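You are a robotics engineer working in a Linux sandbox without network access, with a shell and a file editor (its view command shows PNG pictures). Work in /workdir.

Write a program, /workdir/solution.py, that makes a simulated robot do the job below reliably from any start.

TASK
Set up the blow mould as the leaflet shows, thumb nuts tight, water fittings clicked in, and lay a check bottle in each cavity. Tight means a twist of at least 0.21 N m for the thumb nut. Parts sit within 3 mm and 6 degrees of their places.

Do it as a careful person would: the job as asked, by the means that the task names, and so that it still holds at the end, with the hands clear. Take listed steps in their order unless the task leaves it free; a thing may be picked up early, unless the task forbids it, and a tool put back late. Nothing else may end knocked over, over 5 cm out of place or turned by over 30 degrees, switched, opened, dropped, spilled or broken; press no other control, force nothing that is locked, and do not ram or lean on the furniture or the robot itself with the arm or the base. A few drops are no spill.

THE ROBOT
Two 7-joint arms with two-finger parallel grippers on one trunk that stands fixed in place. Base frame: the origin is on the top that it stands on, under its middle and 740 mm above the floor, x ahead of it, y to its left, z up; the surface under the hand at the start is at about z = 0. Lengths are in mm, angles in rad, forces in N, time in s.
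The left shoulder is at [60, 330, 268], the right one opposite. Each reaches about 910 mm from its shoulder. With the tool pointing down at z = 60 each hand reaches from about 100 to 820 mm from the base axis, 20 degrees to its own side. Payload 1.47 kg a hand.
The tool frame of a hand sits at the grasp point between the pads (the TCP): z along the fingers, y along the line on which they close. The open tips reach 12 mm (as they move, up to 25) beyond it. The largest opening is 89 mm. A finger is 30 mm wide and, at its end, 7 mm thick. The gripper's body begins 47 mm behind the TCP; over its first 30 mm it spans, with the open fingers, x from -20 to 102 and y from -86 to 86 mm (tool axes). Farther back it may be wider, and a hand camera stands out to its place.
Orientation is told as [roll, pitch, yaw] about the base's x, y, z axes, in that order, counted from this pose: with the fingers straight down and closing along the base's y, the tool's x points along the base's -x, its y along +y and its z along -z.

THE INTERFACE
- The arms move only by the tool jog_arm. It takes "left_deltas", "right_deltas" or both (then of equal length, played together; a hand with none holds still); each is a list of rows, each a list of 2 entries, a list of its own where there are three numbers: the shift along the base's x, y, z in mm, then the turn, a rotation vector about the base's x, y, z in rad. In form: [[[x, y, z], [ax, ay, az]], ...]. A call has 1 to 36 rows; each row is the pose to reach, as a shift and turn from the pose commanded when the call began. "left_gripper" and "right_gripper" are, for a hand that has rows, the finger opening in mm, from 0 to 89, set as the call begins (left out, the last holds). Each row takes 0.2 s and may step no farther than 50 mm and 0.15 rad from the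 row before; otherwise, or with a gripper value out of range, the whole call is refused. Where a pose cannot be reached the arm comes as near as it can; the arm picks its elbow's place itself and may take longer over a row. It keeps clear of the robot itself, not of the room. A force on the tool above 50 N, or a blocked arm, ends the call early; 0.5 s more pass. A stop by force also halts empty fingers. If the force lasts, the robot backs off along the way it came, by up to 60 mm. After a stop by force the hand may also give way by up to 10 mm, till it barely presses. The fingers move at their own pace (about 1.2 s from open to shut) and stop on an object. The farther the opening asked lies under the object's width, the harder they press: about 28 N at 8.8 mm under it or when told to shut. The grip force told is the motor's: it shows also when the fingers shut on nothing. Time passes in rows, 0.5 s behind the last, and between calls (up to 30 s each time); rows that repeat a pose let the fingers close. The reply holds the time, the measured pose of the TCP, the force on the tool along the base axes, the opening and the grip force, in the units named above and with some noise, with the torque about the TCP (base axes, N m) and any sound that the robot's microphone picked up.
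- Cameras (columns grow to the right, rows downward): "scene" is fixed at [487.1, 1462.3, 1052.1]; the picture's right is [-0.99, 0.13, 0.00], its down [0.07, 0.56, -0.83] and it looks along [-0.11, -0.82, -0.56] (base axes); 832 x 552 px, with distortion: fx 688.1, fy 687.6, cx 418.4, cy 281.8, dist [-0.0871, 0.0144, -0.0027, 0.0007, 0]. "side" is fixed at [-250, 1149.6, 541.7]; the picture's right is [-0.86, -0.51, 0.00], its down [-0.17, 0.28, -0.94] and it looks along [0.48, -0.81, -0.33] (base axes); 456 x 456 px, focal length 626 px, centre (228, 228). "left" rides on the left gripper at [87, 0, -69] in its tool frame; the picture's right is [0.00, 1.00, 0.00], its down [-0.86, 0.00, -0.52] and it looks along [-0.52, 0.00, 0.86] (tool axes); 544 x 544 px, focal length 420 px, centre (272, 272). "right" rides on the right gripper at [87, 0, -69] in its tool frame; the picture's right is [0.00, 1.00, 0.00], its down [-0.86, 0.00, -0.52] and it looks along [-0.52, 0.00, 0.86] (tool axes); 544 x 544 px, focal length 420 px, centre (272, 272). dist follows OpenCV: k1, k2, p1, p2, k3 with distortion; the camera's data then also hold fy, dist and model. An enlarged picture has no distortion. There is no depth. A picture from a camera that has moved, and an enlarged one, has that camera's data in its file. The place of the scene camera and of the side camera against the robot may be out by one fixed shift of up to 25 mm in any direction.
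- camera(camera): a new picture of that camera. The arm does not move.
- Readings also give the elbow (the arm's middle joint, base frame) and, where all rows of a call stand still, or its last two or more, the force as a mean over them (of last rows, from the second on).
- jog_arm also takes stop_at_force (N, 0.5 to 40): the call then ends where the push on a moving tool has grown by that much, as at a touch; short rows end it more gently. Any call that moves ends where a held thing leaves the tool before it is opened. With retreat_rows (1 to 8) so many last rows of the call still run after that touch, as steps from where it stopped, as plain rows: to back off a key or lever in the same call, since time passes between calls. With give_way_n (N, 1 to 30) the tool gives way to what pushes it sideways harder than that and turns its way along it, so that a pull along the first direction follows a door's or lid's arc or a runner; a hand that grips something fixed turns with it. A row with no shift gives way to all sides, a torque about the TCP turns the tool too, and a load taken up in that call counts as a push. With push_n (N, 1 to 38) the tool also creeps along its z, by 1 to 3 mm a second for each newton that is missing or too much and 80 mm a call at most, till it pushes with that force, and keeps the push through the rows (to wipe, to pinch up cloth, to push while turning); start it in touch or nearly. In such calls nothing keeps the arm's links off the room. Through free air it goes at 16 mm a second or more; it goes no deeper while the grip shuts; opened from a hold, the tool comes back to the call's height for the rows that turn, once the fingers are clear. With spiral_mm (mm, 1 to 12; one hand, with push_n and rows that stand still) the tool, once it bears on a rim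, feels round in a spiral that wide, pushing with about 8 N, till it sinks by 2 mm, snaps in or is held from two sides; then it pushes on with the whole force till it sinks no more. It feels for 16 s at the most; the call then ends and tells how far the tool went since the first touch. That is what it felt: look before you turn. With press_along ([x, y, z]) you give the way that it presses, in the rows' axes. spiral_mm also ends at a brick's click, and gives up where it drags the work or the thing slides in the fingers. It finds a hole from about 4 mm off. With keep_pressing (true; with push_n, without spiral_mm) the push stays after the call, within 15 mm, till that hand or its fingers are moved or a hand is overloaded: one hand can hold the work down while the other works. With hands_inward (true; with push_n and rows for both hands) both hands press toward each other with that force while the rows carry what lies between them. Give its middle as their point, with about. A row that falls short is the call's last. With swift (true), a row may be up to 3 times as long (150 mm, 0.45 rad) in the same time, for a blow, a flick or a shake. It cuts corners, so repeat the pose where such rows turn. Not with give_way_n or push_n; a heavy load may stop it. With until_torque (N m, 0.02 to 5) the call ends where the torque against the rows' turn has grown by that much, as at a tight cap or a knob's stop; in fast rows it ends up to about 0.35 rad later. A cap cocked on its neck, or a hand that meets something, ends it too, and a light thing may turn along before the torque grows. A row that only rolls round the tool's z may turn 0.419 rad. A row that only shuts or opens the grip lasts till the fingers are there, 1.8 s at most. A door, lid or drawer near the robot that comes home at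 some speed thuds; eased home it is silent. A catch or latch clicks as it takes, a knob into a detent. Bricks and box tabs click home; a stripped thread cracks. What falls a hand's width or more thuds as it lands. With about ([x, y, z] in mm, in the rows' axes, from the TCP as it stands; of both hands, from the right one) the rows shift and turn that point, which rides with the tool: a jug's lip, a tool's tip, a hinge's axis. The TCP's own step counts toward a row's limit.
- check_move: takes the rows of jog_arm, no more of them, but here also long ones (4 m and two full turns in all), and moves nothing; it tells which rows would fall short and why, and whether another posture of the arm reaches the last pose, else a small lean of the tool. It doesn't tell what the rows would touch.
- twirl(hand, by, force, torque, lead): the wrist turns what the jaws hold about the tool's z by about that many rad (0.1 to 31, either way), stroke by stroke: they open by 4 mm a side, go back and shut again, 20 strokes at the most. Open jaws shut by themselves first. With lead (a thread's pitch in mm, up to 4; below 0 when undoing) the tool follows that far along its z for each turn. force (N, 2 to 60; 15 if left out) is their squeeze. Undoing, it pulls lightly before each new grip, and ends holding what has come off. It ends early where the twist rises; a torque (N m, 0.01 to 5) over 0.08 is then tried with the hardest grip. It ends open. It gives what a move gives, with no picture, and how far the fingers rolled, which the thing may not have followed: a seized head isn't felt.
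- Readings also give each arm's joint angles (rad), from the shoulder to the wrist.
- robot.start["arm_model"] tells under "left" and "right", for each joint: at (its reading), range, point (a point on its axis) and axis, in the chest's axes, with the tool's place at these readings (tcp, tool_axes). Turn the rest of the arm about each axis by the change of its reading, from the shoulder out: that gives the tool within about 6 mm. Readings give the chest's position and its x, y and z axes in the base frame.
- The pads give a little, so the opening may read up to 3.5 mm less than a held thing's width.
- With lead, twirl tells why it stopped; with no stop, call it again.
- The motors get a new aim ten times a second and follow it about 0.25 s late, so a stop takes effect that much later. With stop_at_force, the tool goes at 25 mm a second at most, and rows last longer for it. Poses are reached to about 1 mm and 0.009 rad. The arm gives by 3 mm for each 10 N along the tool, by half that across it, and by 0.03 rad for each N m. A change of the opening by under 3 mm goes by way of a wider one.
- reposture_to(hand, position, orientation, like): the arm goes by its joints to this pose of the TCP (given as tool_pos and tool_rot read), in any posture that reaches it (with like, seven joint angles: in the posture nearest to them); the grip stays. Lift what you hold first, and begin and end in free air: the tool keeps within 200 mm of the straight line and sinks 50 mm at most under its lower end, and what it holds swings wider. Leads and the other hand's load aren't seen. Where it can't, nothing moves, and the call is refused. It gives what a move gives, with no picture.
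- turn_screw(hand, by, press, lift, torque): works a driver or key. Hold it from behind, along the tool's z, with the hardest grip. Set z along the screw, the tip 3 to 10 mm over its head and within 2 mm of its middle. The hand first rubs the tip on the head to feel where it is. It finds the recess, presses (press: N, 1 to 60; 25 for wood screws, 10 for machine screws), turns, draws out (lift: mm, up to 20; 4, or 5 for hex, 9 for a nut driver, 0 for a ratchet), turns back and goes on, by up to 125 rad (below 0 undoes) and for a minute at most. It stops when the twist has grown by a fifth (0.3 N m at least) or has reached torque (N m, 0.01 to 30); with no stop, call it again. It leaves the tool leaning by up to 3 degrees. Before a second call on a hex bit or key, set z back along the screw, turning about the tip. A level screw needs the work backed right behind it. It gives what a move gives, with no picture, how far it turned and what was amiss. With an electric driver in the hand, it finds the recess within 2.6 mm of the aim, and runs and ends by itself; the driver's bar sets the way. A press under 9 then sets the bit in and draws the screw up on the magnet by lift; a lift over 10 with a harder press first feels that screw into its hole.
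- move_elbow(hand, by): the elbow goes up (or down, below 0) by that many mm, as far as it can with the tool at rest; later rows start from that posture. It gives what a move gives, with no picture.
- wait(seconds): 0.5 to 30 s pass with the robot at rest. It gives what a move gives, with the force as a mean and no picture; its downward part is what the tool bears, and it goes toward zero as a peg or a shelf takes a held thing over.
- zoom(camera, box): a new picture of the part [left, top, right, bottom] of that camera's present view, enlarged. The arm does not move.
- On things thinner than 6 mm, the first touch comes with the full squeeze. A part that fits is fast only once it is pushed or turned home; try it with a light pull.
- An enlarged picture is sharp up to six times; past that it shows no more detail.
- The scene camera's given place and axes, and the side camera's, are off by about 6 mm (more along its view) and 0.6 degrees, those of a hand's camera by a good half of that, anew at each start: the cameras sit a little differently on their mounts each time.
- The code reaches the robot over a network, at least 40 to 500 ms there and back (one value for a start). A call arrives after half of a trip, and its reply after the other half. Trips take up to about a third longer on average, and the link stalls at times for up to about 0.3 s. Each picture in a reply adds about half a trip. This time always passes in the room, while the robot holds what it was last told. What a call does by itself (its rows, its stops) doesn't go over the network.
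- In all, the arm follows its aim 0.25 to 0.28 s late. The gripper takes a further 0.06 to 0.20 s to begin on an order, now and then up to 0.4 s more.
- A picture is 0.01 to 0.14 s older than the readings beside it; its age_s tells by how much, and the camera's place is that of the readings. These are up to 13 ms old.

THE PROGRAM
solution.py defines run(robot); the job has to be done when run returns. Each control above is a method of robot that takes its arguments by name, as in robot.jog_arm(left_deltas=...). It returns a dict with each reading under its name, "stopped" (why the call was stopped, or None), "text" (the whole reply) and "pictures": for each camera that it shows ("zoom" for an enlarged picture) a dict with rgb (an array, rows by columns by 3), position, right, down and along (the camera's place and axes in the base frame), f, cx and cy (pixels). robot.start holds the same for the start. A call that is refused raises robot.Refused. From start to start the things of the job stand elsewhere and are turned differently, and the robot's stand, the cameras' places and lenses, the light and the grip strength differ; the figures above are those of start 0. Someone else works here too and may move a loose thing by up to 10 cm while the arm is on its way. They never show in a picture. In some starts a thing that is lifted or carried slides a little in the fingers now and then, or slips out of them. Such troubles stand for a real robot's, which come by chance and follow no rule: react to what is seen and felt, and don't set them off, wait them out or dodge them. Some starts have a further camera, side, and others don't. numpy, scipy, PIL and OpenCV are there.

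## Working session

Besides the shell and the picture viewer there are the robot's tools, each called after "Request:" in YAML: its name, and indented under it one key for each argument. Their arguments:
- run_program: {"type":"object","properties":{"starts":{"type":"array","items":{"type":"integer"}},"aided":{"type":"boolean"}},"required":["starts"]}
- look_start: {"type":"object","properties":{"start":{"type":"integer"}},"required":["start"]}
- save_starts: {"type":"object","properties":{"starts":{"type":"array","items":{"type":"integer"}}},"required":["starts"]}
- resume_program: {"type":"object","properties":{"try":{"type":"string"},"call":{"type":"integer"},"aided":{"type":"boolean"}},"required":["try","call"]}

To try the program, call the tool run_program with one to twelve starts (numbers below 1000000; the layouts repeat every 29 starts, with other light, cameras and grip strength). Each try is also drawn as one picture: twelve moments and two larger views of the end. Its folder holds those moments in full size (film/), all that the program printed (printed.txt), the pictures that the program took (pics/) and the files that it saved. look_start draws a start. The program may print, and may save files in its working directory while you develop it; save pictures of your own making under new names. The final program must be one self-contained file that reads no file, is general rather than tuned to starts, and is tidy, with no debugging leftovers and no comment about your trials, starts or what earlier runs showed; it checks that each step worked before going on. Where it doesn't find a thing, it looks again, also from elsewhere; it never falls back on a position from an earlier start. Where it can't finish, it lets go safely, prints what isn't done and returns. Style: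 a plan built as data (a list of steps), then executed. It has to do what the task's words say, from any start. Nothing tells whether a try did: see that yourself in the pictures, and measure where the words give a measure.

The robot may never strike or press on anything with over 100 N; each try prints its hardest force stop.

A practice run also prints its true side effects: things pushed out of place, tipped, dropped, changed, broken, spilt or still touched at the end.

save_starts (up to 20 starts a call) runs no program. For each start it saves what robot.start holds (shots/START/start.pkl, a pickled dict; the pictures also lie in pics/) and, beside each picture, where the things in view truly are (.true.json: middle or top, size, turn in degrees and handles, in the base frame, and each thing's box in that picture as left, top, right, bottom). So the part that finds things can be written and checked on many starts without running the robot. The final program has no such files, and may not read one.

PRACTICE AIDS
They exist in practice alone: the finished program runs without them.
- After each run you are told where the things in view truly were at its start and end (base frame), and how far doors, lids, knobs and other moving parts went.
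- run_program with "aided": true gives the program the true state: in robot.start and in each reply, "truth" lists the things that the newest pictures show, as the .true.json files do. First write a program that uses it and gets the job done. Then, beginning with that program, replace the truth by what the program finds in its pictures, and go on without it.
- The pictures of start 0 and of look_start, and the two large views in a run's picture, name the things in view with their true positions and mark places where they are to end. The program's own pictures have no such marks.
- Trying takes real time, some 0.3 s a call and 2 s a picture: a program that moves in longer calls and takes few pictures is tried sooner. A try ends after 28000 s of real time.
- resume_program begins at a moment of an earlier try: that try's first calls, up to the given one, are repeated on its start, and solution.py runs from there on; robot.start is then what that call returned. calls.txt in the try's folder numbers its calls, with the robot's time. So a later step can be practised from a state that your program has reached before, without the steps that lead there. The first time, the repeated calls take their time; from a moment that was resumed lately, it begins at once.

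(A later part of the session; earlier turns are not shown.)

Request:
run_program:
  starts: [0]
  aided: true

```text
start 0: the program crashed; ended at 59 s after 20 calls; force stops 0; side effects: none; picture: runs/018_start0/film.png
truly, at the start (base frame, mm): base insert middle [375.0, 320.0, 19.0], turned -179.0 degrees; base insert middle [265.0, 438.0, 19.0], turned 93.0 degrees; body insert middle [122.0, 65.0, 19.0], turned -82.0 degrees; body insert middle [127.0, 200.0, 19.0], turned -66.0 degrees; neck insert middle [235.0, 290.0, 19.0], turned 119.0 degrees; neck insert middle [474.0, 439.0, 19.0], turned 177.0 degrees; clamp bar middle [449.0, 101.0, 16.0], turned -87.0 degrees; guide pin middle [132.0, -72.0, 28.0], turned 15.0 degrees; guide bush middle [395.0, -116.0, 18.0], turned 48.0 degrees; check bottle middle [383.0, -221.0, 42.0], turned -90.0 degrees; clamp bar middle [513.0, 104.0, 16.0], turned -87.0 degrees; guide pin middle [424.0, -398.0, 28.0], turned 158.0 degrees; guide bush middle [467.0, -364.0, 18.0], turned -88.0 degrees; check bottle middle [383.0, -301.0, 42.0], turned -90.0 degrees; blue water fitting middle [467.0, -73.0, 18.0], turned 152.0 degrees; thumb nut middle [133.0, -208.0, 7.0], turned -129.0 degrees
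truly, at the end (base frame, mm): base insert middle [375.0, 320.0, 19.0], turned -179.0 degrees; base insert middle [265.0, 438.0, 19.0], turned 93.0 degrees; body insert middle [122.0, 65.0, 19.0], turned -82.0 degrees; body insert middle [127.0, 200.0, 19.0], turned -66.0 degrees; neck insert middle [235.0, 290.0, 19.0], turned 119.0 degrees; neck insert middle [474.0, 439.0, 19.0], turned 177.0 degrees; clamp bar middle [449.0, 101.0, 16.0], turned -87.0 degrees; guide pin middle [132.0, -72.0, 28.0], turned 15.0 degrees; guide bush middle [395.0, -116.0, 18.0], turned 48.0 degrees; check bottle middle [383.0, -221.0, 42.0], turned -90.0 degrees; clamp bar middle [513.0, 104.0, 16.0], turned -87.0 degrees; guide pin middle [424.0, -398.0, 28.0], turned 158.0 degrees; guide bush middle [467.0, -364.0, 18.0], turned -88.0 degrees; check bottle middle [383.0, -301.0, 42.0], turned -90.0 degrees; thumb nut middle [292.0, -130.0, 12.0], turned 87.0 degrees; blue water fitting middle [467.0, -73.0, 18.0], turned 152.0 degrees
Traceback (most recent call last):
  File "<string>", line 4, in run
  File "solution.py", line 1218, in survey
    raise Trouble("the mould is not to be seen")
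<run_path>.Trouble: the mould is not to be seen
```

```bash
cd /workdir && ls && ls dev dev/src && wc -l dev/src/*.py
```

```text
dev
pics
runs
shots
solution.py
start0
v
dev:
ba.py
base.py
build.py
gt.py
kin.py
lib.py
m1.py
m2.py
m3.py
measure.py
mont.py
ortho.py
src
t_arm.py
t_col.py
t_self.py
truth.py
x_log.py
x_self.py
x_survey.py

dev/src:
10_geometry.py
20_things.py
30_fit.py
35_search.py
40_arm.py
50_rig.py
60_look.py
  237 dev/src/10_geometry.py
  124 dev/src/20_things.py
  173 dev/src/30_fit.py
  235 dev/src/35_search.py
  115 dev/src/40_arm.py
  216 dev/src/50_rig.py
  164 dev/src/60_look.py
 1264 total
```

```bash
cd /workdir && cat dev/src/10_geometry.py dev/src/20_things.py
```

```text
"""Set up the blow mould as its leaflet shows. Lengths in mm, angles in rad, forces in N.

The hand cameras are calibrated on the mould. Every thing is then found by fitting the edges of
its model to pictures, and the same models keep the hands clear of the room. PLAN, at the end,
lists the steps.
"""
import contextlib
import functools
import itertools
from collections import namedtuple
from dataclasses import dataclass

import cv2
import numpy as np
from numpy.lib.stride_tricks import sliding_window_view
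from numpy.linalg import inv, norm
from scipy.spatial.transform import Rotation

X, Y, Z = np.eye(3)
HANDS = ("left", "right")


class Trouble(Exception):
    """Something did not go as it should."""


class Lost(Trouble):
    """A thing is no longer where it was taken to be."""

    def __init__(self, thing, how):
        super().__init__(f"the {thing.kind.name} {how}")
        self.thing = thing


# ---------------------------------------------------------------- poses

def turn(rotvec):
    return Rotation.from_rotvec(rotvec).as_matrix()


def rotvec(matrix):
    return Rotation.from_matrix(matrix).as_rotvec()


def frame(origin=(0, 0, 0), axes=np.eye(3)):
    pose = np.eye(4)
    pose[:3, :3], pose[:3, 3] = axes, origin
    return pose


def apply(pose, points):
    """Points moved by a pose, or by each of a stack of poses."""
    moved = np.asarray(points, float) @ np.swapaxes(pose[..., :3, :3], -1, -2)
    return moved + (pose[:3, 3] if pose.ndim == 2 else pose[..., None, :3, 3])


def shifted(pose, by):
    pose = pose.copy()
    pose[..., :3, 3] += by
    return pose


def turned(pose, by, about):
    spin = turn(by)
    return frame(about + spin @ (pose[:3, 3] - about), spin @ pose[:3, :3])


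def unit(v):
    v = np.asarray(v, float)
    return v / np.maximum(norm(v, axis=-1, keepdims=True), 1e-9)


def angle(a, b):
    return float(np.arccos(np.clip(unit(a) @ unit(b), -1, 1)))


def swing(a, b):
    """The shortest rotation vector that takes direction a to direction b."""
    axis = np.cross(a, b)
    if norm(axis) < 1e-9:
        axis = np.cross(a, X if abs(a[0]) < 0.9 else Y)
    return unit(axis) * angle(a, b)


def yaw_of(pose):
    return float(np.arctan2(pose[1, 0], pose[0, 0]))


def grid(xs, ys, zs):
    return np.stack(np.meshgrid(xs, ys, zs, indexing="ij"), -1).reshape(-1, 3).astype(float)


def steps(low, high, pitch):
    return np.linspace(low, high, int(np.ceil((high - low) / pitch)) + 1)


def sphere(count):
    """Evenly spread directions."""
    k = np.arange(count)
    z, t = 1 - (2 * k + 1) / count, k * np.pi * (3 - np.sqrt(5))
    return np.column_stack([np.sqrt(1 - z ** 2) * np.cos(t), np.sqrt(1 - z ** 2) * np.sin(t), z])


def circle(count):
    return (np.arange(count) + 0.5) * 2 * np.pi / count


# ---------------------------------------------------------------- shapes

def line(a, b, pitch):
    """Points along a straight edge, each followed by its direction."""
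    a, b = np.asarray(a, float), np.asarray(b, float)
    count = max(1, round(norm(b - a) / pitch))
    points = a + np.outer((np.arange(count) + 0.5) / count, b - a)
    return np.hstack([points, np.tile(unit(b - a), (count, 1))])


def ring(centre, radius, pitch, u=X, v=Y):
    t = circle(max(12, round(2 * np.pi * radius / pitch)))[:, None]
    return np.hstack([centre + radius * (np.cos(t) * u + np.sin(t) * v), np.cos(t) * v - np.sin(t) * u])


class Box:
    def __init__(self, xs, ys, zs):
        self.low, self.high = np.sort([xs, ys, zs]).T.astype(float)
        self.corners = grid(xs, ys, zs)

    def distance(self, points):
        over = np.maximum(self.low - points, points - self.high)
        a, b, c = over[..., 0], over[..., 1], over[..., 2]
        outside = np.sqrt(np.maximum(a, 0) ** 2 + np.maximum(b, 0) ** 2 + np.maximum(c, 0) ** 2)
        return outside + np.minimum(np.maximum(np.maximum(a, b), c), 0)

    def edges(self, pitch):
        return [line(a, b, pitch) for a, b in itertools.combinations(self.corners, 2) if (a != b).sum() == 1]

    def limbs(self, eye, pitch):
        return []

    def skin(self, pitch):
        points = grid(*(steps(a, b, pitch) for a, b in zip(self.low, self.high)))
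        return points[self.distance(points) > -1e-6]


class Cone:
    """A cylinder or truncated cone from height h0 (radius r0) to h1 (radius r1) along an axis."""

    def __init__(self, h0, h1, r0, r1=None, at=(0, 0, 0), axis=Z):
        self.h0, self.h1, self.r0, self.r1 = h0, h1, r0, r0 if r1 is None else r1
        self.at, self.axis, self.u, self.v = np.asarray(at, float), axis, np.roll(axis, 1), np.roll(axis, 2)
        self.ends = [(self.at + self.h0 * axis, self.r0), (self.at + self.h1 * axis, self.r1)]
        self.corners = np.vstack(self.edges(2.5))[:, :3]

    def distance(self, points):
        d = points - self.at
        h = d @ self.axis
        radial = np.hypot(d @ self.u, d @ self.v) - np.interp(h, (self.h0, self.h1), (self.r0, self.r1))
        axial = np.maximum(self.h0 - h, h - self.h1)
        return np.hypot(np.maximum(radial, 0), np.maximum(axial, 0)) + np.minimum(np.maximum(radial, axial), 0)

    def edges(self, pitch):
        return [ring(centre, radius, pitch, self.u, self.v) for centre, radius in self.ends]

    def limbs(self, eye, pitch):
        """The two lines along which the mantle turns away from the eye."""
        d = eye - self.at
        radius = self.r0 + (self.r1 - self.r0) * (d @ self.axis - self.h0) / (self.h1 - self.h0)
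        off_axis = np.hypot(d @ self.u, d @ self.v)
        if abs(radius) >= off_axis:
            return []
        middle, half = np.arctan2(d @ self.v, d @ self.u), np.arccos(radius / off_axis)
        ways = [np.cos(t) * self.u + np.sin(t) * self.v for t in (middle - half, middle + half)]
        return [line(*(centre + r * way for centre, r in self.ends), pitch) for way in ways]

    def skin(self, pitch):
        heights = steps(self.h0, self.h1, pitch)
        radii = np.interp(heights, (self.h0, self.h1), (self.r0, self.r1))
        return np.vstack([ring(self.at + h * self.axis, r, pitch, self.u, self.v)[:, :3]
                          for h, r in zip(heights, radii)])


def lathe(profile, **where):
    """Cones through the (height, radius) points of a profile."""
    return [Cone(h0, h1, r0, r1, **where) for (h0, r0), (h1, r1) in zip(profile, profile[1:]) if h1 > h0]


class Shape:
    """Solids less hollows, with the edges that a camera can see of them."""

    def __init__(self, solids, hollows=(), marks=(), pitch=2.0, clear=False):
        self.solids, self.hollows, self.pitch, self.clear = solids, hollows, pitch, clear
        self.corners = np.vstack([s.corners for s in solids])
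        self.low, self.high = self.corners.min(0), self.corners.max(0)
        self.middle = (self.low + self.high) / 2
        self.radius = norm(self.corners - self.middle, axis=1).max()
        edges = np.vstack([e for piece in (*solids, *hollows) for e in piece.edges(pitch)])
        edges = edges[np.unique(edges[:, :3].round(2), axis=0, return_index=True)[1]]
        self.creases = np.vstack([edges[self.is_crease(edges)], *marks])
        self.skin = np.vstack([s.skin(max(3.0, 1.5 * pitch)) for s in solids])
        self.skin = self.skin[self.distance(self.skin) < 0.05]

    def bulk_distance(self, points):
        return np.minimum.reduce([s.distance(points) for s in self.solids])

    def distance(self, points):
        d = self.bulk_distance(points)
        for hollow in self.hollows:
            d = np.maximum(d, -hollow.distance(points))
        return d

    def is_crease(self, edges):
        u = unit(np.cross(edges[:, 3:], (0.31, 0.53, 0.79)))[:, None]
        v, t = np.cross(edges[:, None, 3:], u), circle(48)[:, None]
        filled = (self.distance(edges[:, None, :3] + 0.15 * (np.cos(t) * u + np.sin(t) * v)) < 0).mean(1)
        return (abs(filled - 0.5) > 0.08) & (abs(filled - 0.5) < 0.45)

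    def hides(self, points, eye):
        """Which points the shape hides from the eye, all in its own frame."""
        ways = unit(eye - points)
        nearest = ((self.middle - points) * ways).sum(1)
        near = norm(points + nearest[:, None] * ways - self.middle, axis=1) < self.radius + 0.1
        hidden = np.zeros(len(points), bool)
        active = np.flatnonzero(near)
        along = np.maximum(0.4, nearest - self.radius)
        while len(active):
            d = self.distance(points[active] + along[active, None] * ways[active])
            hidden[active] = d < -0.02
            along[active] += np.maximum(d, np.minimum(0.6 * along[active], 2.5))
            active = active[~hidden[active] & (along[active] < nearest[active] + self.radius)]
        return hidden

    def outline(self, eye):
        """The edge points, with their directions, that an eye in the shape's frame sees."""
        edges = np.vstack([self.creases, *(e for s in self.solids for e in s.limbs(eye, self.pitch))])
        if self.clear:
            edges = edges[~self.hides(edges[:, :3], 2 * edges[:, :3] - eye)]
        return edges[~self.hides(edges[:, :3], eye)]
# ---------------------------------------------------------------- the things of the job

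SIDES = (1, -1)
MOULD_TOP, POCKET_FLOOR, POCKET_END, POCKET_Y = 40.0, 24.6, 68.1, 67.9
STUD_X, STUD_TOP, PORT_X, GUIDE_X, HOLE_Y = 68.1, 58.2, -80.0, 28.0, 128.0
INSERT_HEIGHT, INSERT_WIDTH, STEP_HEIGHT = 38.0, 55.9, 15.5

# A way to take hold: the jaws' closing axis, the width, and points that lie midway between the faces.
Hold = namedtuple("Hold", "axis width patch")


@dataclass(eq=False)
class Kind:
    name: str
    shape: Shape
    colour: str = "grey"
    count: int = 1
    holds: tuple = ()
    likes: tuple = (np.eye(4),)     # the turns that leave it looking the same
    rests: tuple = ()               # its directions that point up where it lies stably, the usual one first
    is_round: bool = False
    berth: float = 0.0              # the room to leave around it


@dataclass(eq=False)
class Thing:
    kind: Kind
    pose: np.ndarray
    views: tuple = ()
    placed: bool = False

    @property
    def shape(self):
        return self.kind.shape

    @property
    def middle(self):
        return apply(self.pose, self.shape.middle)


def bore(low, high, radius, **where):
    """A hole with a rim at each end."""
    return [Cone(low, high, radius, **where), Cone(low - 0.3, high + 0.3, radius, **where)]


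def insert_kind(name, colour, block, step, cavity, flat_ends):
    sides, length = (-INSERT_WIDTH / 2, INSERT_WIDTH / 2), 2 * max(map(abs, block))
    solids = [Box(xs, sides, (0, height)) for xs, height in ((block, INSERT_HEIGHT), (step, STEP_HEIGHT)) if xs]
    where = dict(at=Z * INSERT_HEIGHT, axis=X)
    mouths = [Cone(x - 0.3, x + 0.3, r, **where) for x, r in cavity if x in block]
    lips = [line((a, s * r, INSERT_HEIGHT), (b, s * q, INSERT_HEIGHT), 2)
            for (a, r), (b, q) in zip(cavity, cavity[1:]) for s in SIDES]
    holds = (Hold(Y, INSERT_WIDTH, grid(steps(*block, 2), [0], steps(0, INSERT_HEIGHT, 2))),
             Hold(X, length, grid([0], steps(*sides, 2), steps(0, STEP_HEIGHT - 1, 2))))
    likes = (np.eye(4),) if step else (np.eye(4), frame(axes=turn(Z * np.pi)))
    return Kind(name, Shape(solids, lathe(cavity, **where) + mouths, lips), colour, 2, holds, likes,
                (Z, *(-end for end in flat_ends)))


def round_kind(name, colour, count, profile, hollows, gripped, width, rests, **looks):
    patch = grid([0], [0], steps(*gripped, 1))
    holds = tuple(Hold(turn(Z * t) @ Y, width, patch) for t in np.arange(12) * np.pi / 12)
    likes = tuple(frame(axes=turn(Z * t)) for t in np.arange(24) * np.pi / 12)
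    return Kind(name, Shape(lathe(profile), hollows, **{"pitch": 1.0, **looks}), colour, count, holds, likes,
                rests, True)


def fitting_kind(colour):
    profile = [(0, 3.8), (0.8, 4.6), (12, 4.6), (12, 8.9), (17, 8.9), (17, 8.4), (36, 8.4)]
    return round_kind(f"{colour} water fitting", colour, 1, profile, bore(20, 36, 2.9), (18, 36), 16.8, (Z, X))


def mould_shape():
    solids = [Box((-100, 100), (-150, 150), (0, MOULD_TOP)), Box((-70, 70), (-170, 170), (0, 8))]
    hollows, marks = [], []
    for s in SIDES:
        solids += lathe([(MOULD_TOP, 3.8), (STUD_TOP - 1.7, 3.8), (STUD_TOP, 2.9)], at=(s * STUD_X, 0, 0))
        solids += [Cone(8, 12.5, 7.3, at=(x, s * 161, 0)) for x in (-50, 50)]
        across = (s * POCKET_Y - 28.5, s * POCKET_Y + 28.5)
        hollows += [Box((-POCKET_END, POCKET_END), across, (POCKET_FLOOR, z)) for z in (MOULD_TOP, MOULD_TOP + 1)]
        for x, radius in ((GUIDE_X, 6.1), (-GUIDE_X, 6.1), (PORT_X, 5.1)):
            hollows += bore(25, MOULD_TOP, radius, at=(x, s * HOLE_Y, 0))
        marks += [ring(np.array([PORT_X, s * HOLE_Y, MOULD_TOP]), radius, 2) for radius in (9.5, 13.8)]
    return Shape(solids, hollows, marks, pitch=3.0)


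def tray_shape():
    solids = [Box((-120, 120), (-105, 105), (0, 18))]
    solids += [Box((40, 84), (y - 2.6, y + 2.6), (18, 24.5)) for y in (-59, -21, 21, 59)]
    solids += [Cone(18, 26, 2.7, at=(-80, y, 0)) for y in (26, 78)]
    holes = [(-24.5, y, 6.2) for y in (-78, -26, 26, 78)] + [(-80, y, 5.2) for y in (-78, -26)]
    return Shape(solids, [c for x, y, r in holes for c in bore(6, 18, r, at=(x, y, 0))], pitch=3.0)


BASE = insert_kind("base insert", "orange", (-2.86, 18.85), (-18.85, -2.86),
                   [(10.7, 0), (10.7, 19.5), (15.3, 24), (18.85, 24)], [X])
NECK = insert_kind("neck insert", "grey", (-23.35, 7.4), (7.4, 23.35),
                   [(-23.35, 24.3), (-14.9, 17), (4.25, 17), (4.25, 10.9), (7.4, 10.9)], [-X])
BODY = insert_kind("body insert", "grey", (-24.9, 24.9), None, [(-24.9, 23.9), (24.9, 23.9)], [X, -X])
BAR = Kind("clamp bar", Shape([Box((-15, 15), (-105, 105), (-4, 4))], bore(-4, 4, 4.9), pitch=3.0), "grey", 2,
           (Hold(X, 30.0, grid([0], steps(-16, 16, 2), steps(-4, 4, 1))),),
           tuple(frame(axes=turn(axis * np.pi)) for axis in (0 * Z, X, Y, Z)), (Z, -Z))
NUT = round_kind("thumb nut", "brass", 2, [(0, 8), (4, 8), (4, 13.7), (14, 13.7)], bore(0, 14, 4.4),
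                 (4, 14), 27.4, (Z, X))
PIN = round_kind("guide pin", "grey", 2, [(0, 4.8), (0.8, 5.6), (12, 5.6), (12, 9.9), (16, 9.9), (16, 7), (51.5, 7),
                                          (55, 4.9)], [], (17, 51), 14.0, (Z, X))
BUSH = round_kind("guide bush", "brass", 2, [(0, 4.8), (0.8, 5.6), (12, 5.6), (12, 9.9), (35, 9.9)],
                  bore(15, 35, 7.3), (12, 35), 20.0, (Z, X))
BLUE, RED = fitting_kind("blue"), fitting_kind("red")
BOTTLE = round_kind("check bottle", "clear", 2, [(0, 19), (4.6, 23.2), (58.9, 23.2), (65.5, 16.6), (84.5, 16.6)], [],
                    (15, 55), 46.7, (X,), pitch=2.0, clear=True)
SMALL_KINDS = (BASE, NECK, BODY, NUT, PIN, BUSH, BLUE, RED, BOTTLE)

MOULD = Kind("mould", mould_shape())
TRAY = Kind("tray", tray_shape())
BAR_REST = Kind("bar rest", Shape([Box((-55, 55), (s * 65, s * 75), (0, 12)) for s in SIDES]
                                  + [Box((-5.5, 5.5), (-65, 65), (0, 5))], pitch=3.0))
LEAFLET = Kind("leaflet", Shape([Box((0, 3), (-210, 210), (0, 300))], pitch=8.0), berth=4)
LEAFLET_LEAN = turn(Y * np.radians(30))
ARM_COLUMN = Kind("arm column", Shape([Cone(0, 9, 63), Cone(9, 268, 46), Box((-112, -40), (-26, 26), (12, 56))],
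                                      pitch=8.0), berth=14)
POLE = Kind("camera pole", Shape([Cone(0, 55, 44), Cone(55, 90, 36), Box((-130, 66), (-32, 32), (85, 110)),
                                  Box((-75, 20), (-20, 20), (110, 350)), Box((-170, -25), (-20, 20), (350, 900))],
                                 pitch=8.0), berth=4)
```

```bash
cd /workdir && cat dev/src/30_fit.py dev/src/35_search.py
```

```text
# ---------------------------------------------------------------- pictures and edge fitting

def in_sight(points, eyes, things):
    """Which points none of the things hides from the eye, or from each point's own eye."""
    seen = np.ones(len(points), bool)
    for thing in things:
        back = inv(thing.pose)
        seen &= ~thing.shape.hides(apply(back, points), apply(back, eyes))
    return seen


@dataclass
class Camera:
    """What is learnt of a hand camera: how it sits on its mount, and the bench's tint in its pictures."""
    correction: np.ndarray
    tint: np.ndarray = None


class View:
    """A picture with the pose of its camera (axes: right, down, along) and what of the robot screens it."""

    def __init__(self, picture, camera, screens=(), balls=()):
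        axes = np.column_stack([picture["right"], picture["down"], picture["along"]])
        self.given, self.camera = frame(picture["position"], turn(rotvec(axes))), camera
        self.f, self.centre = picture["f"], np.array([picture["cx"], picture["cy"]]) - 0.5
        self.rgb, self.screens, self.balls, self.blurred = picture["rgb"], screens, balls, {}

    @property
    def pose(self):
        return self.given @ self.camera.correction

    @property
    def eye(self):
        return self.pose[:3, 3]

    def local(self, points):
        return (points - self.eye) @ self.pose[:3, :3]

    def project(self, points):
        p = self.local(points)
        return self.centre + self.f * p[..., :2] / np.maximum(p[..., 2:], 1.0)

    def scale(self, point):
        """Pixels to a mm at that point."""
        return self.f / max(self.local(point)[2], 1.0)

    def ray(self, pixel):
        xy = (np.asarray(pixel, float) - self.centre) / self.f
        return unit(np.concatenate([xy, np.ones_like(xy[..., :1])], -1) @ self.pose[:3, :3].T)

    def on_level(self, pixel, height):
        ray = self.ray(pixel)
        return self.eye + ray * (height - self.eye[2]) / np.minimum(ray[..., 2:], -1e-3)

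    def holds(self, pixels, border=3):
        return ((pixels > border) & (pixels < np.array(self.rgb.shape[1::-1]) - 1 - border)).all(-1)

    def sees(self, points, others=()):
        return self.holds(self.project(points)) & in_sight(points, self.eye, (*self.screens, *others))

    def silhouette(self, things, margin=0.0):
        """The pixels that the things cover, grown by a margin in mm."""
        mask = np.zeros(self.rgb.shape[:2], np.uint8)
        for thing in things:
            for solid in thing.shape.solids:
                corners = apply(thing.pose, solid.corners)
                if self.local(corners)[:, 2].max() > 1:
                    hull = cv2.convexHull(self.project(corners).clip(-9000, 9000).round().astype(np.int32))
                    cv2.fillConvexPoly(mask, hull, 1)
                    cv2.polylines(mask, [hull], True, 1, int(min(1 + 2 * margin * self.scale(corners.mean(0)), 60)))
        return mask > 0

    def chroma(self):
        logs = np.log(cv2.GaussianBlur(self.rgb.astype(np.float32), (0, 0), 0.8) + 6)
        return logs[..., [0, 2]] - logs[..., 1:2]

    def colours(self):
        """A mask for each colour, judged against the bench."""
        redder, bluer = np.moveaxis(self.chroma - self.camera.tint, -1, 0)
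        cooler = 0.85 * bluer - 0.53 * redder
        red = (redder > 0.3) & (redder > -1.9 * bluer)
        orange = (cooler < -0.27) & (redder > -0.45 * bluer) & ~red
        masks = dict(red=red, orange=orange, brass=(bluer < -0.22) & (redder < -0.45 * bluer),
                     blue=(cooler > 0.55) & (redder < -0.3), grey=(cooler > 0.09) & (cooler < 0.55) & ~red)
        masks["bench"] = np.hypot(redder, bluer) < 0.09
        masks["clear"] = masks["grey"] | masks["bench"]
        return masks

    def tones(self, sigma):
        """The smoothed picture on a scale that lifts the contrast of dark faces."""
        sigma = 0.8 * 1.5 ** round(np.log(max(sigma, 0.8) / 0.8) / np.log(1.5))
        if sigma not in self.blurred:
            self.blurred[sigma] = cv2.GaussianBlur(np.sqrt(self.rgb.astype(np.float32) + 8) * 20, (0, 0), sigma)
        return self.blurred[sigma], sigma

    def visible_edges(self, shape, pose, others=()):
        edges = shape.outline(apply(inv(pose), self.eye))
        return edges[self.sees(apply(pose, edges[:, :3]), others)]

    def normals(self, edges, pose):
        points = apply(pose, edges[:, :3])
        pixels = self.project(points)
        way = unit(self.project(points + 0.1 * edges[:, 3:] @ pose[:3, :3].T) - pixels)
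        return points, pixels, way[:, ::-1] * (1, -1)

    def find_edges(self, pixels, normals, reach):
        """Offset (pixels) and strength (0 to 1) of the likeliest edge across each model point."""
        image, sigma = self.tones(reach / 7)
        offsets = np.linspace(-reach, reach, 29)
        spots = pixels[:, None] + offsets[:, None] * normals[:, None]
        sideways = (normals[:, ::-1] * (1, -1))[:, None] * 1.5 * sigma
        profile = sum(cv2.remap(image, (spots + k * sideways).astype(np.float32), None, cv2.INTER_CUBIC,
                                borderMode=cv2.BORDER_REPLICATE) for k in (-1, 0, 1)) / 3
        pitch = offsets[1] - offsets[0]
        slope = norm(profile[:, 2:] - profile[:, :-2], axis=2) / (2 * pitch) * np.hypot(sigma, 1)
        before, here, after = slope[:, :-2], slope[:, 1:-1], slope[:, 2:]
        peaks = (here > before) & (here >= after)
        merit = peaks * here / (here + 8) * np.exp(-(offsets[2:-2] / reach) ** 2 * 1.5)
        best = np.arange(len(pixels)), merit.argmax(1)
        a, b, c = before[best], here[best], after[best]
        offset = offsets[2:-2][best[1]] + pitch * np.clip(0.5 * (a - c) / (a - 2 * b + c - 1e-6), -1, 1)
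        return offset, peaks[best] * b ** 2 / (b ** 2 + 9)

    def pulls(self, edges, pose, reach):
        """Each edge point, its gradient (mm across the edge for each mm of shift), its miss and weight."""
        points, pixels, normals = self.normals(edges, pose)
        p = self.local(points)
        scale = self.f / np.median(p[:, 2])
        reach_px = max(reach * scale, 3.0)
        offset, strength = self.find_edges(pixels, normals, reach_px)
        gradient = np.column_stack([normals, -(normals * p[:, :2]).sum(1) / p[:, 2]]) * self.f / p[:, 2:] / scale
        weight = strength / (1 + (offset / (0.25 * reach_px)) ** 2)
        return points, gradient @ self.pose[:3, :3].T, offset / scale, weight


ON_LEVEL = np.diag([9, 9, 0, 0, 0, 0.2])
ANYHOW = np.diag([9, 9, 9, 0.4, 0.4, 0.4])


def refine(shape, pose, views, freedom, others=(), reaches=(2.5, 1.6, 1.0, 0.6, 0.4)):
    """Pull a pose onto the pictures' edges. The columns of freedom are its likely shifts and turns."""
    moved = np.zeros(6)
    for reach in reaches:
        seen = [(view, view.visible_edges(shape, pose, others)) for view in views]
        for _ in range(3):
            about = apply(pose, shape.middle)
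            lhs, rhs = np.eye(6), -moved
            for view, edges in seen:
                if len(edges) > 5:
                    points, gradient, miss, weight = view.pulls(edges, pose, reach)
                    rows = np.hstack([gradient, np.cross(points - about, gradient)]) @ freedom
                    weight = weight / max(reach, 0.6) ** 2
                    lhs, rhs = lhs + rows.T @ (rows * weight[:, None]), rhs + rows.T @ (miss * weight)
            step = np.linalg.solve(lhs, rhs)
            moved += step
            step = freedom @ step
            pose = shifted(turned(pose, step[3:], about), step[:3])
    return pose


def agreement(shape, pose, views, others=(), within=0.35):
    """The share of the model's visible edges that the pictures show."""
    votes = [np.zeros(8)]
    for view in views:
        edges = view.visible_edges(shape, pose, others)
        if len(edges):
            _, pixels, normals = view.normals(edges, pose)
            slack = max(within * view.scale(apply(pose, shape.middle)), 0.9)
            offset, strength = view.find_edges(pixels, normals, 3.5 * slack)
            votes.append(strength * np.exp(-0.5 * (offset / slack) ** 2))
    return float(np.concatenate(votes).mean())
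# ---------------------------------------------------------------- searching pictures

SIGHTS = sphere(200)
BEARINGS = 8


def bench_tint(views):
    """The chroma of the bench, which is the warmest of the large surfaces."""
    chroma = np.vstack([view.chroma[::4, ::4].reshape(-1, 2) for view in views])
    warmth = chroma[:, 0] - chroma[:, 1]
    low, high = np.percentile(warmth, (80, 93))
    guess = np.median(chroma[(warmth >= low) & (warmth <= high)], axis=0)
    return np.median(chroma[norm(chroma - guess, axis=1) < 0.07], axis=0)


def robot_mask(view):
    """The pixels that show the robot's arms and fingers."""
    mask = view.silhouette(view.screens, 3).astype(np.uint8)
    for centre, radius in view.balls:
        rim = centre + (radius + 18) * SIGHTS
        rim = rim[view.local(rim)[:, 2] > 20]
        if len(rim):
            cv2.fillConvexPoly(mask, cv2.convexHull(view.project(rim).round().astype(np.int32)), 1)
    return mask > 0


class Overview:
    """Several pictures of the bench, read as maps."""
    PITCH = 3.0

    def __init__(self, views):
        self.views = views
        self.xs, self.ys = np.arange(-150, 850, self.PITCH), np.arange(-1050, 1050, self.PITCH)
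        self.clear = [~robot_mask(view) for view in views]

    def share(self, colour, height):
        """How much each spot at that height looks of that colour, from -1 to 1; 0 where it is not seen."""
        spots = grid(self.xs, self.ys, [height]).reshape(len(self.xs), -1, 3)
        votes, seen = 0, 0
        for view, clear in zip(self.views, self.clear):
            layers = np.dstack([clear * (2.0 * view.colours[colour] - 1), clear]).astype(np.float32)
            layers = cv2.remap(layers, view.project(spots).astype(np.float32), None, cv2.INTER_LINEAR)
            votes, seen = votes + layers[..., 0], seen + layers[..., 1]
        return votes / np.maximum(seen, 1)

    def bench(self):
        """The lowest and the highest x and y at which the bench is seen."""
        mask = cv2.morphologyEx((self.share("bench", 0) > 0.3).astype(np.uint8), cv2.MORPH_OPEN, np.ones((5, 5)))
        return np.percentile(np.column_stack([self.xs[rows], self.ys[columns]]), (0.05, 99.95), axis=0)

    def oblongs(self, length, width, height, yaws, taken=()):
        """The level poses, best first, at which a grey oblong lies apart from the things already taken."""
        grey = self.share("grey", height)
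        spots = grid(self.xs, self.ys, [0]).reshape(*grey.shape, 3)
        for thing in taken:
            local = apply(inv(thing.pose), spots)[..., :2]
            grey[((local > thing.shape.low[:2] - 5) & (local < thing.shape.high[:2] + 5)).all(-1)] = -0.5
        half = int(np.hypot(length, width) / 2 / self.PITCH) + 5
        offsets = grid(*[np.arange(-half, half + 1) * self.PITCH] * 2, [0]).reshape(2 * half + 1, -1, 3)
        scores = []
        for yaw in yaws:
            outside = (abs(offsets @ turn(Z * yaw))[..., :2] - (length / 2, width / 2)).max(-1)
            inner, rim = outside < 0, (outside > 0) & (outside < 10)
            scores.append(cv2.filter2D(grey, -1, inner / inner.sum() - rim / rim.sum(), borderType=cv2.BORDER_CONSTANT))
        best, best_yaw = np.max(scores, 0), np.argmax(scores, 0)
        for _ in range(5):
            peak = np.unravel_index(best.argmax(), best.shape)
            yield frame(spots[peak], turn(Z * yaws[best_yaw[peak]]))
            best[norm(spots - spots[peak], axis=-1) < min(length, width)] = -2


def unexplained(view, room, bench):
    """For each colour, the pixels on the bench that the known things do not account for."""
    plain = [t for t in room.things if t.kind in (MOULD, TRAY, BAR, BAR_REST)]
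    known_edges = np.zeros(view.rgb.shape[:2], np.uint8)
    width = max(2, round(3 * view.scale(view.eye * (1, 1, 0))))
    for thing in plain:
        for pixel in view.project(apply(thing.pose, view.visible_edges(thing.shape, thing.pose)[:, :3])):
            cv2.circle(known_edges, pixel.round().astype(int).tolist(), width, 1, -1)
    ground = view.on_level(np.indices(known_edges.shape)[::-1].transpose(1, 2, 0), 0)[..., :2]
    free = ((ground > bench[0] + 6) & (ground < bench[1] - 6)).all(-1) & ~robot_mask(view)
    free &= ~view.silhouette(room.besides(*plain), 4)
    on_plain, off_edges = view.silhouette(plain, 3), known_edges == 0
    tones = view.tones(1)[0]
    sharp = np.hypot(*(norm(cv2.Sobel(tones, -1, *way), axis=-1) for way in ((1, 0), (0, 1)))) > 8 * 9
    masks = {colour: view.colours[colour] & off_edges for colour in ("blue", "red", "orange", "brass")}
    masks["grey"] = (view.colours["grey"] & ~on_plain) | (sharp & off_edges)
    return {colour: mask & free for colour, mask in masks.items()}


def blobs(view, mask):
    """The area in square mm and the middle pixel of each patch of a mask."""
    scale = view.scale(view.eye * (1, 1, 0))
    joined = cv2.morphologyEx(mask.astype(np.uint8), cv2.MORPH_CLOSE, np.ones((1 + 2 * round(2 * scale),) * 2))
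    joined = cv2.morphologyEx(joined, cv2.MORPH_OPEN, np.ones((3, 3)))
    _, _, stats, middles = cv2.connectedComponentsWithStats(joined)
    return [(area / scale ** 2, middle) for area, middle in zip(stats[1:, cv2.CC_STAT_AREA], middles[1:])]


@functools.cache
def template(shape, sight):
    """Some of the edge points, about the shape's middle, that are seen from one direction."""
    edges = shape.outline(shape.middle + 330 * SIGHTS[sight])
    return edges[np.linspace(0, len(edges) - 1, 130).astype(int)] - (*shape.middle, 0, 0, 0)


def clues(view, colour, centre, pitch, half):
    """Maps around a point, pitch mm to a pixel: edges for each bearing, then the colour."""
    step = view.scale(centre) * pitch
    warp = np.column_stack([np.eye(2) * step, view.project(centre) - half * step])

    def patch(image):
        return cv2.warpAffine(image, warp, (2 * half + 1,) * 2, flags=cv2.INTER_LINEAR | cv2.WARP_INVERSE_MAP,
                              borderMode=cv2.BORDER_REPLICATE)

    tones = patch(view.tones(0.4 * step)[0])
    across, down = cv2.Sobel(tones, -1, 1, 0, ksize=1), cv2.Sobel(tones, -1, 0, 1, ksize=1)
    energy = (across ** 2 + down ** 2).sum(-1)
    maps = []
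    for t in np.arange(BEARINGS) * np.pi / BEARINGS:
        along = ((np.cos(t) * across + np.sin(t) * down) ** 2).sum(-1)
        response = (along / (energy + 1)) ** 4 * energy / (energy + 14 ** 2)
        maps.append(0.5 * response + 0.5 * cv2.dilate(response, np.ones((3, 3))))
    maps.append(patch(cv2.blur(view.colours[colour].astype(np.float32), (1 + int(step),) * 2)))
    return np.array(maps, np.float32)


def guesses(kind, turns, spots, views, count):
    """The poses, with the kind's middle at one of the spots, whose edges and colour suit the views best."""
    shape, centre = kind.shape, spots.mean(0)
    pitch = match_pitch(shape)
    totals = []
    for view in views:
        step = view.scale(centre) * pitch
        offsets = np.round((view.project(spots) - view.project(centre)) / step).astype(int)
        span, rim = abs(offsets).max(), int(1.3 * shape.radius / pitch) + 1
        windows = sliding_window_view(clues(view, kind.colour, centre, pitch, span + rim), (2 * span + 1,) * 2, (1, 2))
        flatten = (view.project(centre + np.eye(3)) - view.project(centre)) / step
        sights = (turns.transpose(0, 2, 1) @ unit(view.eye - centre) @ SIGHTS.T).argmax(1)
        totals.append((windows, (offsets[:, 1] + span) * (2 * span + 1) + offsets[:, 0] + span, flatten, sights, rim))
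    found = []
    for i, spin in enumerate(turns):
        score = 0
        for windows, where, flatten, sights, rim in totals:
            edges, to_map = template(shape, sights[i]), spin.T @ flatten
            pixels, ways = edges[:, :3] @ to_map, edges[:, 3:] @ to_map
            bearing = np.round(np.arctan2(ways[:, 0], -ways[:, 1]) * BEARINGS / np.pi).astype(int) % BEARINGS
            pixels = np.round(np.vstack([pixels, 0.75 * pixels[::4]])).astype(int).clip(-rim, rim) + rim
            layer = np.append(bearing, np.full(len(pixels) - len(bearing), BEARINGS))
            score = score + windows[layer, pixels[:, 1], pixels[:, 0]].mean(0).ravel()[where]
        found.append((score.max(), frame(spots[score.argmax()] - spin @ shape.middle, spin)))
    poses = []
    for _, pose in sorted(found, key=lambda item: -item[0]):
        if all(np.greater(mismatch(kind, pose, other), (4 * pitch, 0.4)).any() for other in poses):
            poses.append(pose)
        if len(poses) == count:
            break
    return poses


def match_pitch(shape):
    return max(1.0, shape.radius / 18)


def mismatch(kind, a, b):
    """The distance and the angle between two poses of a kind, leaving out turns that do not show."""
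    distance = norm(apply(a, kind.shape.middle) - apply(b, kind.shape.middle))
    if kind.is_round:
        return distance, angle(a[:3, 2], b[:3, 2])
    return distance, min(norm(rotvec((inv(a) @ b @ like)[:3, :3])) for like in kind.likes)


def attitudes(kind, usual):
    """Turns in which a kind may lie: as it usually rests, or any."""
    if usual:
        ups, yaws = kind.rests[:1], circle(1 if kind.is_round and kind.rests[0] @ Z else 36)
    elif kind.is_round:
        return turn([swing(Z, axis) for axis in sphere(400)])
    else:
        ups, yaws = [*np.eye(3), *-np.eye(3), *sphere(140)], circle(30)
    return np.array([turn(Z * yaw) @ turn(swing(up, Z)) for up in ups for yaw in yaws])


def merit(thing, views, room):
    """How well a thing explains the views, from about 0 to 1."""
    others = room.besides(thing)
    edges = agreement(thing.shape, thing.pose, views, others)
    inside, spill = [], []
    for view in views:
        colour, body = view.colours[thing.kind.colour], view.silhouette([thing])
        free = ~view.silhouette([*others, *view.screens], 1)
        rim = view.silhouette([thing], 6) & ~view.silhouette([thing], 2) & free
        inside.append(colour[body].sum() / (body.sum() + 1))
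        spill.append((view.colours["grey"] if thing.kind is BOTTLE else colour)[rim].sum() / (rim.sum() + 500))
    return edges - max(0, 0.35 - np.mean(inside)) - 0.5 * np.mean(spill) - 0.04 * max(0, abs(room.touch(thing)) - 1.5)


def settle(thing, views, room):
    """Set a thing that is nearly level exactly so, on what it rests on."""
    up = thing.pose[:3, :3] @ thing.kind.rests[0]
    if angle(up, Z) < 0.07:
        level = Thing(thing.kind, turned(thing.pose, swing(up, Z), thing.middle))
        lowest = apply(level.pose, level.shape.skin)[:, 2].min()
        if abs(lowest) < 1.5:
            level.pose = shifted(level.pose, -Z * lowest)
        others = room.besides(thing)
        level.pose = refine(level.shape, level.pose, views, ON_LEVEL, others, (0.8, 0.5, 0.4))
        if agreement(level.shape, level.pose, views, others) > agreement(thing.shape, thing.pose, views, others) - 0.03:
            thing.pose = level.pose


def identify(kinds, point, views, room):
    """The thing of one of the kinds that the views show near a point, if any."""
    best, best_merit = None, 0.42
    for usual in (True, False):
        for kind in kinds:
            pitch = match_pitch(kind.shape)
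            around = np.arange(-1, 1, 1.3 * pitch / (14 + 0.5 * kind.shape.radius)) * (14 + 0.5 * kind.shape.radius)
            spots = point + grid(around, around, around)
            clearance = room.distance(spots, reach=kind.shape.radius + 3)
            spots = spots[(spots[:, 2] > 3) & (clearance < kind.shape.radius + 2)]
            if not len(spots):
                continue
            for pose in guesses(kind, attitudes(kind, usual), spots, views, 2 if usual else 6):
                reaches = np.geomspace(2 * pitch, 0.5, 5)
                thing = Thing(kind, refine(kind.shape, pose, views, ANYHOW, room.things, reaches), tuple(views))
                score = merit(thing, views, room)
                if score > best_merit:
                    best, best_merit = thing, score
        if best_merit > 0.68:
            break
    if best:
        settle(best, views, room)
    return best
```

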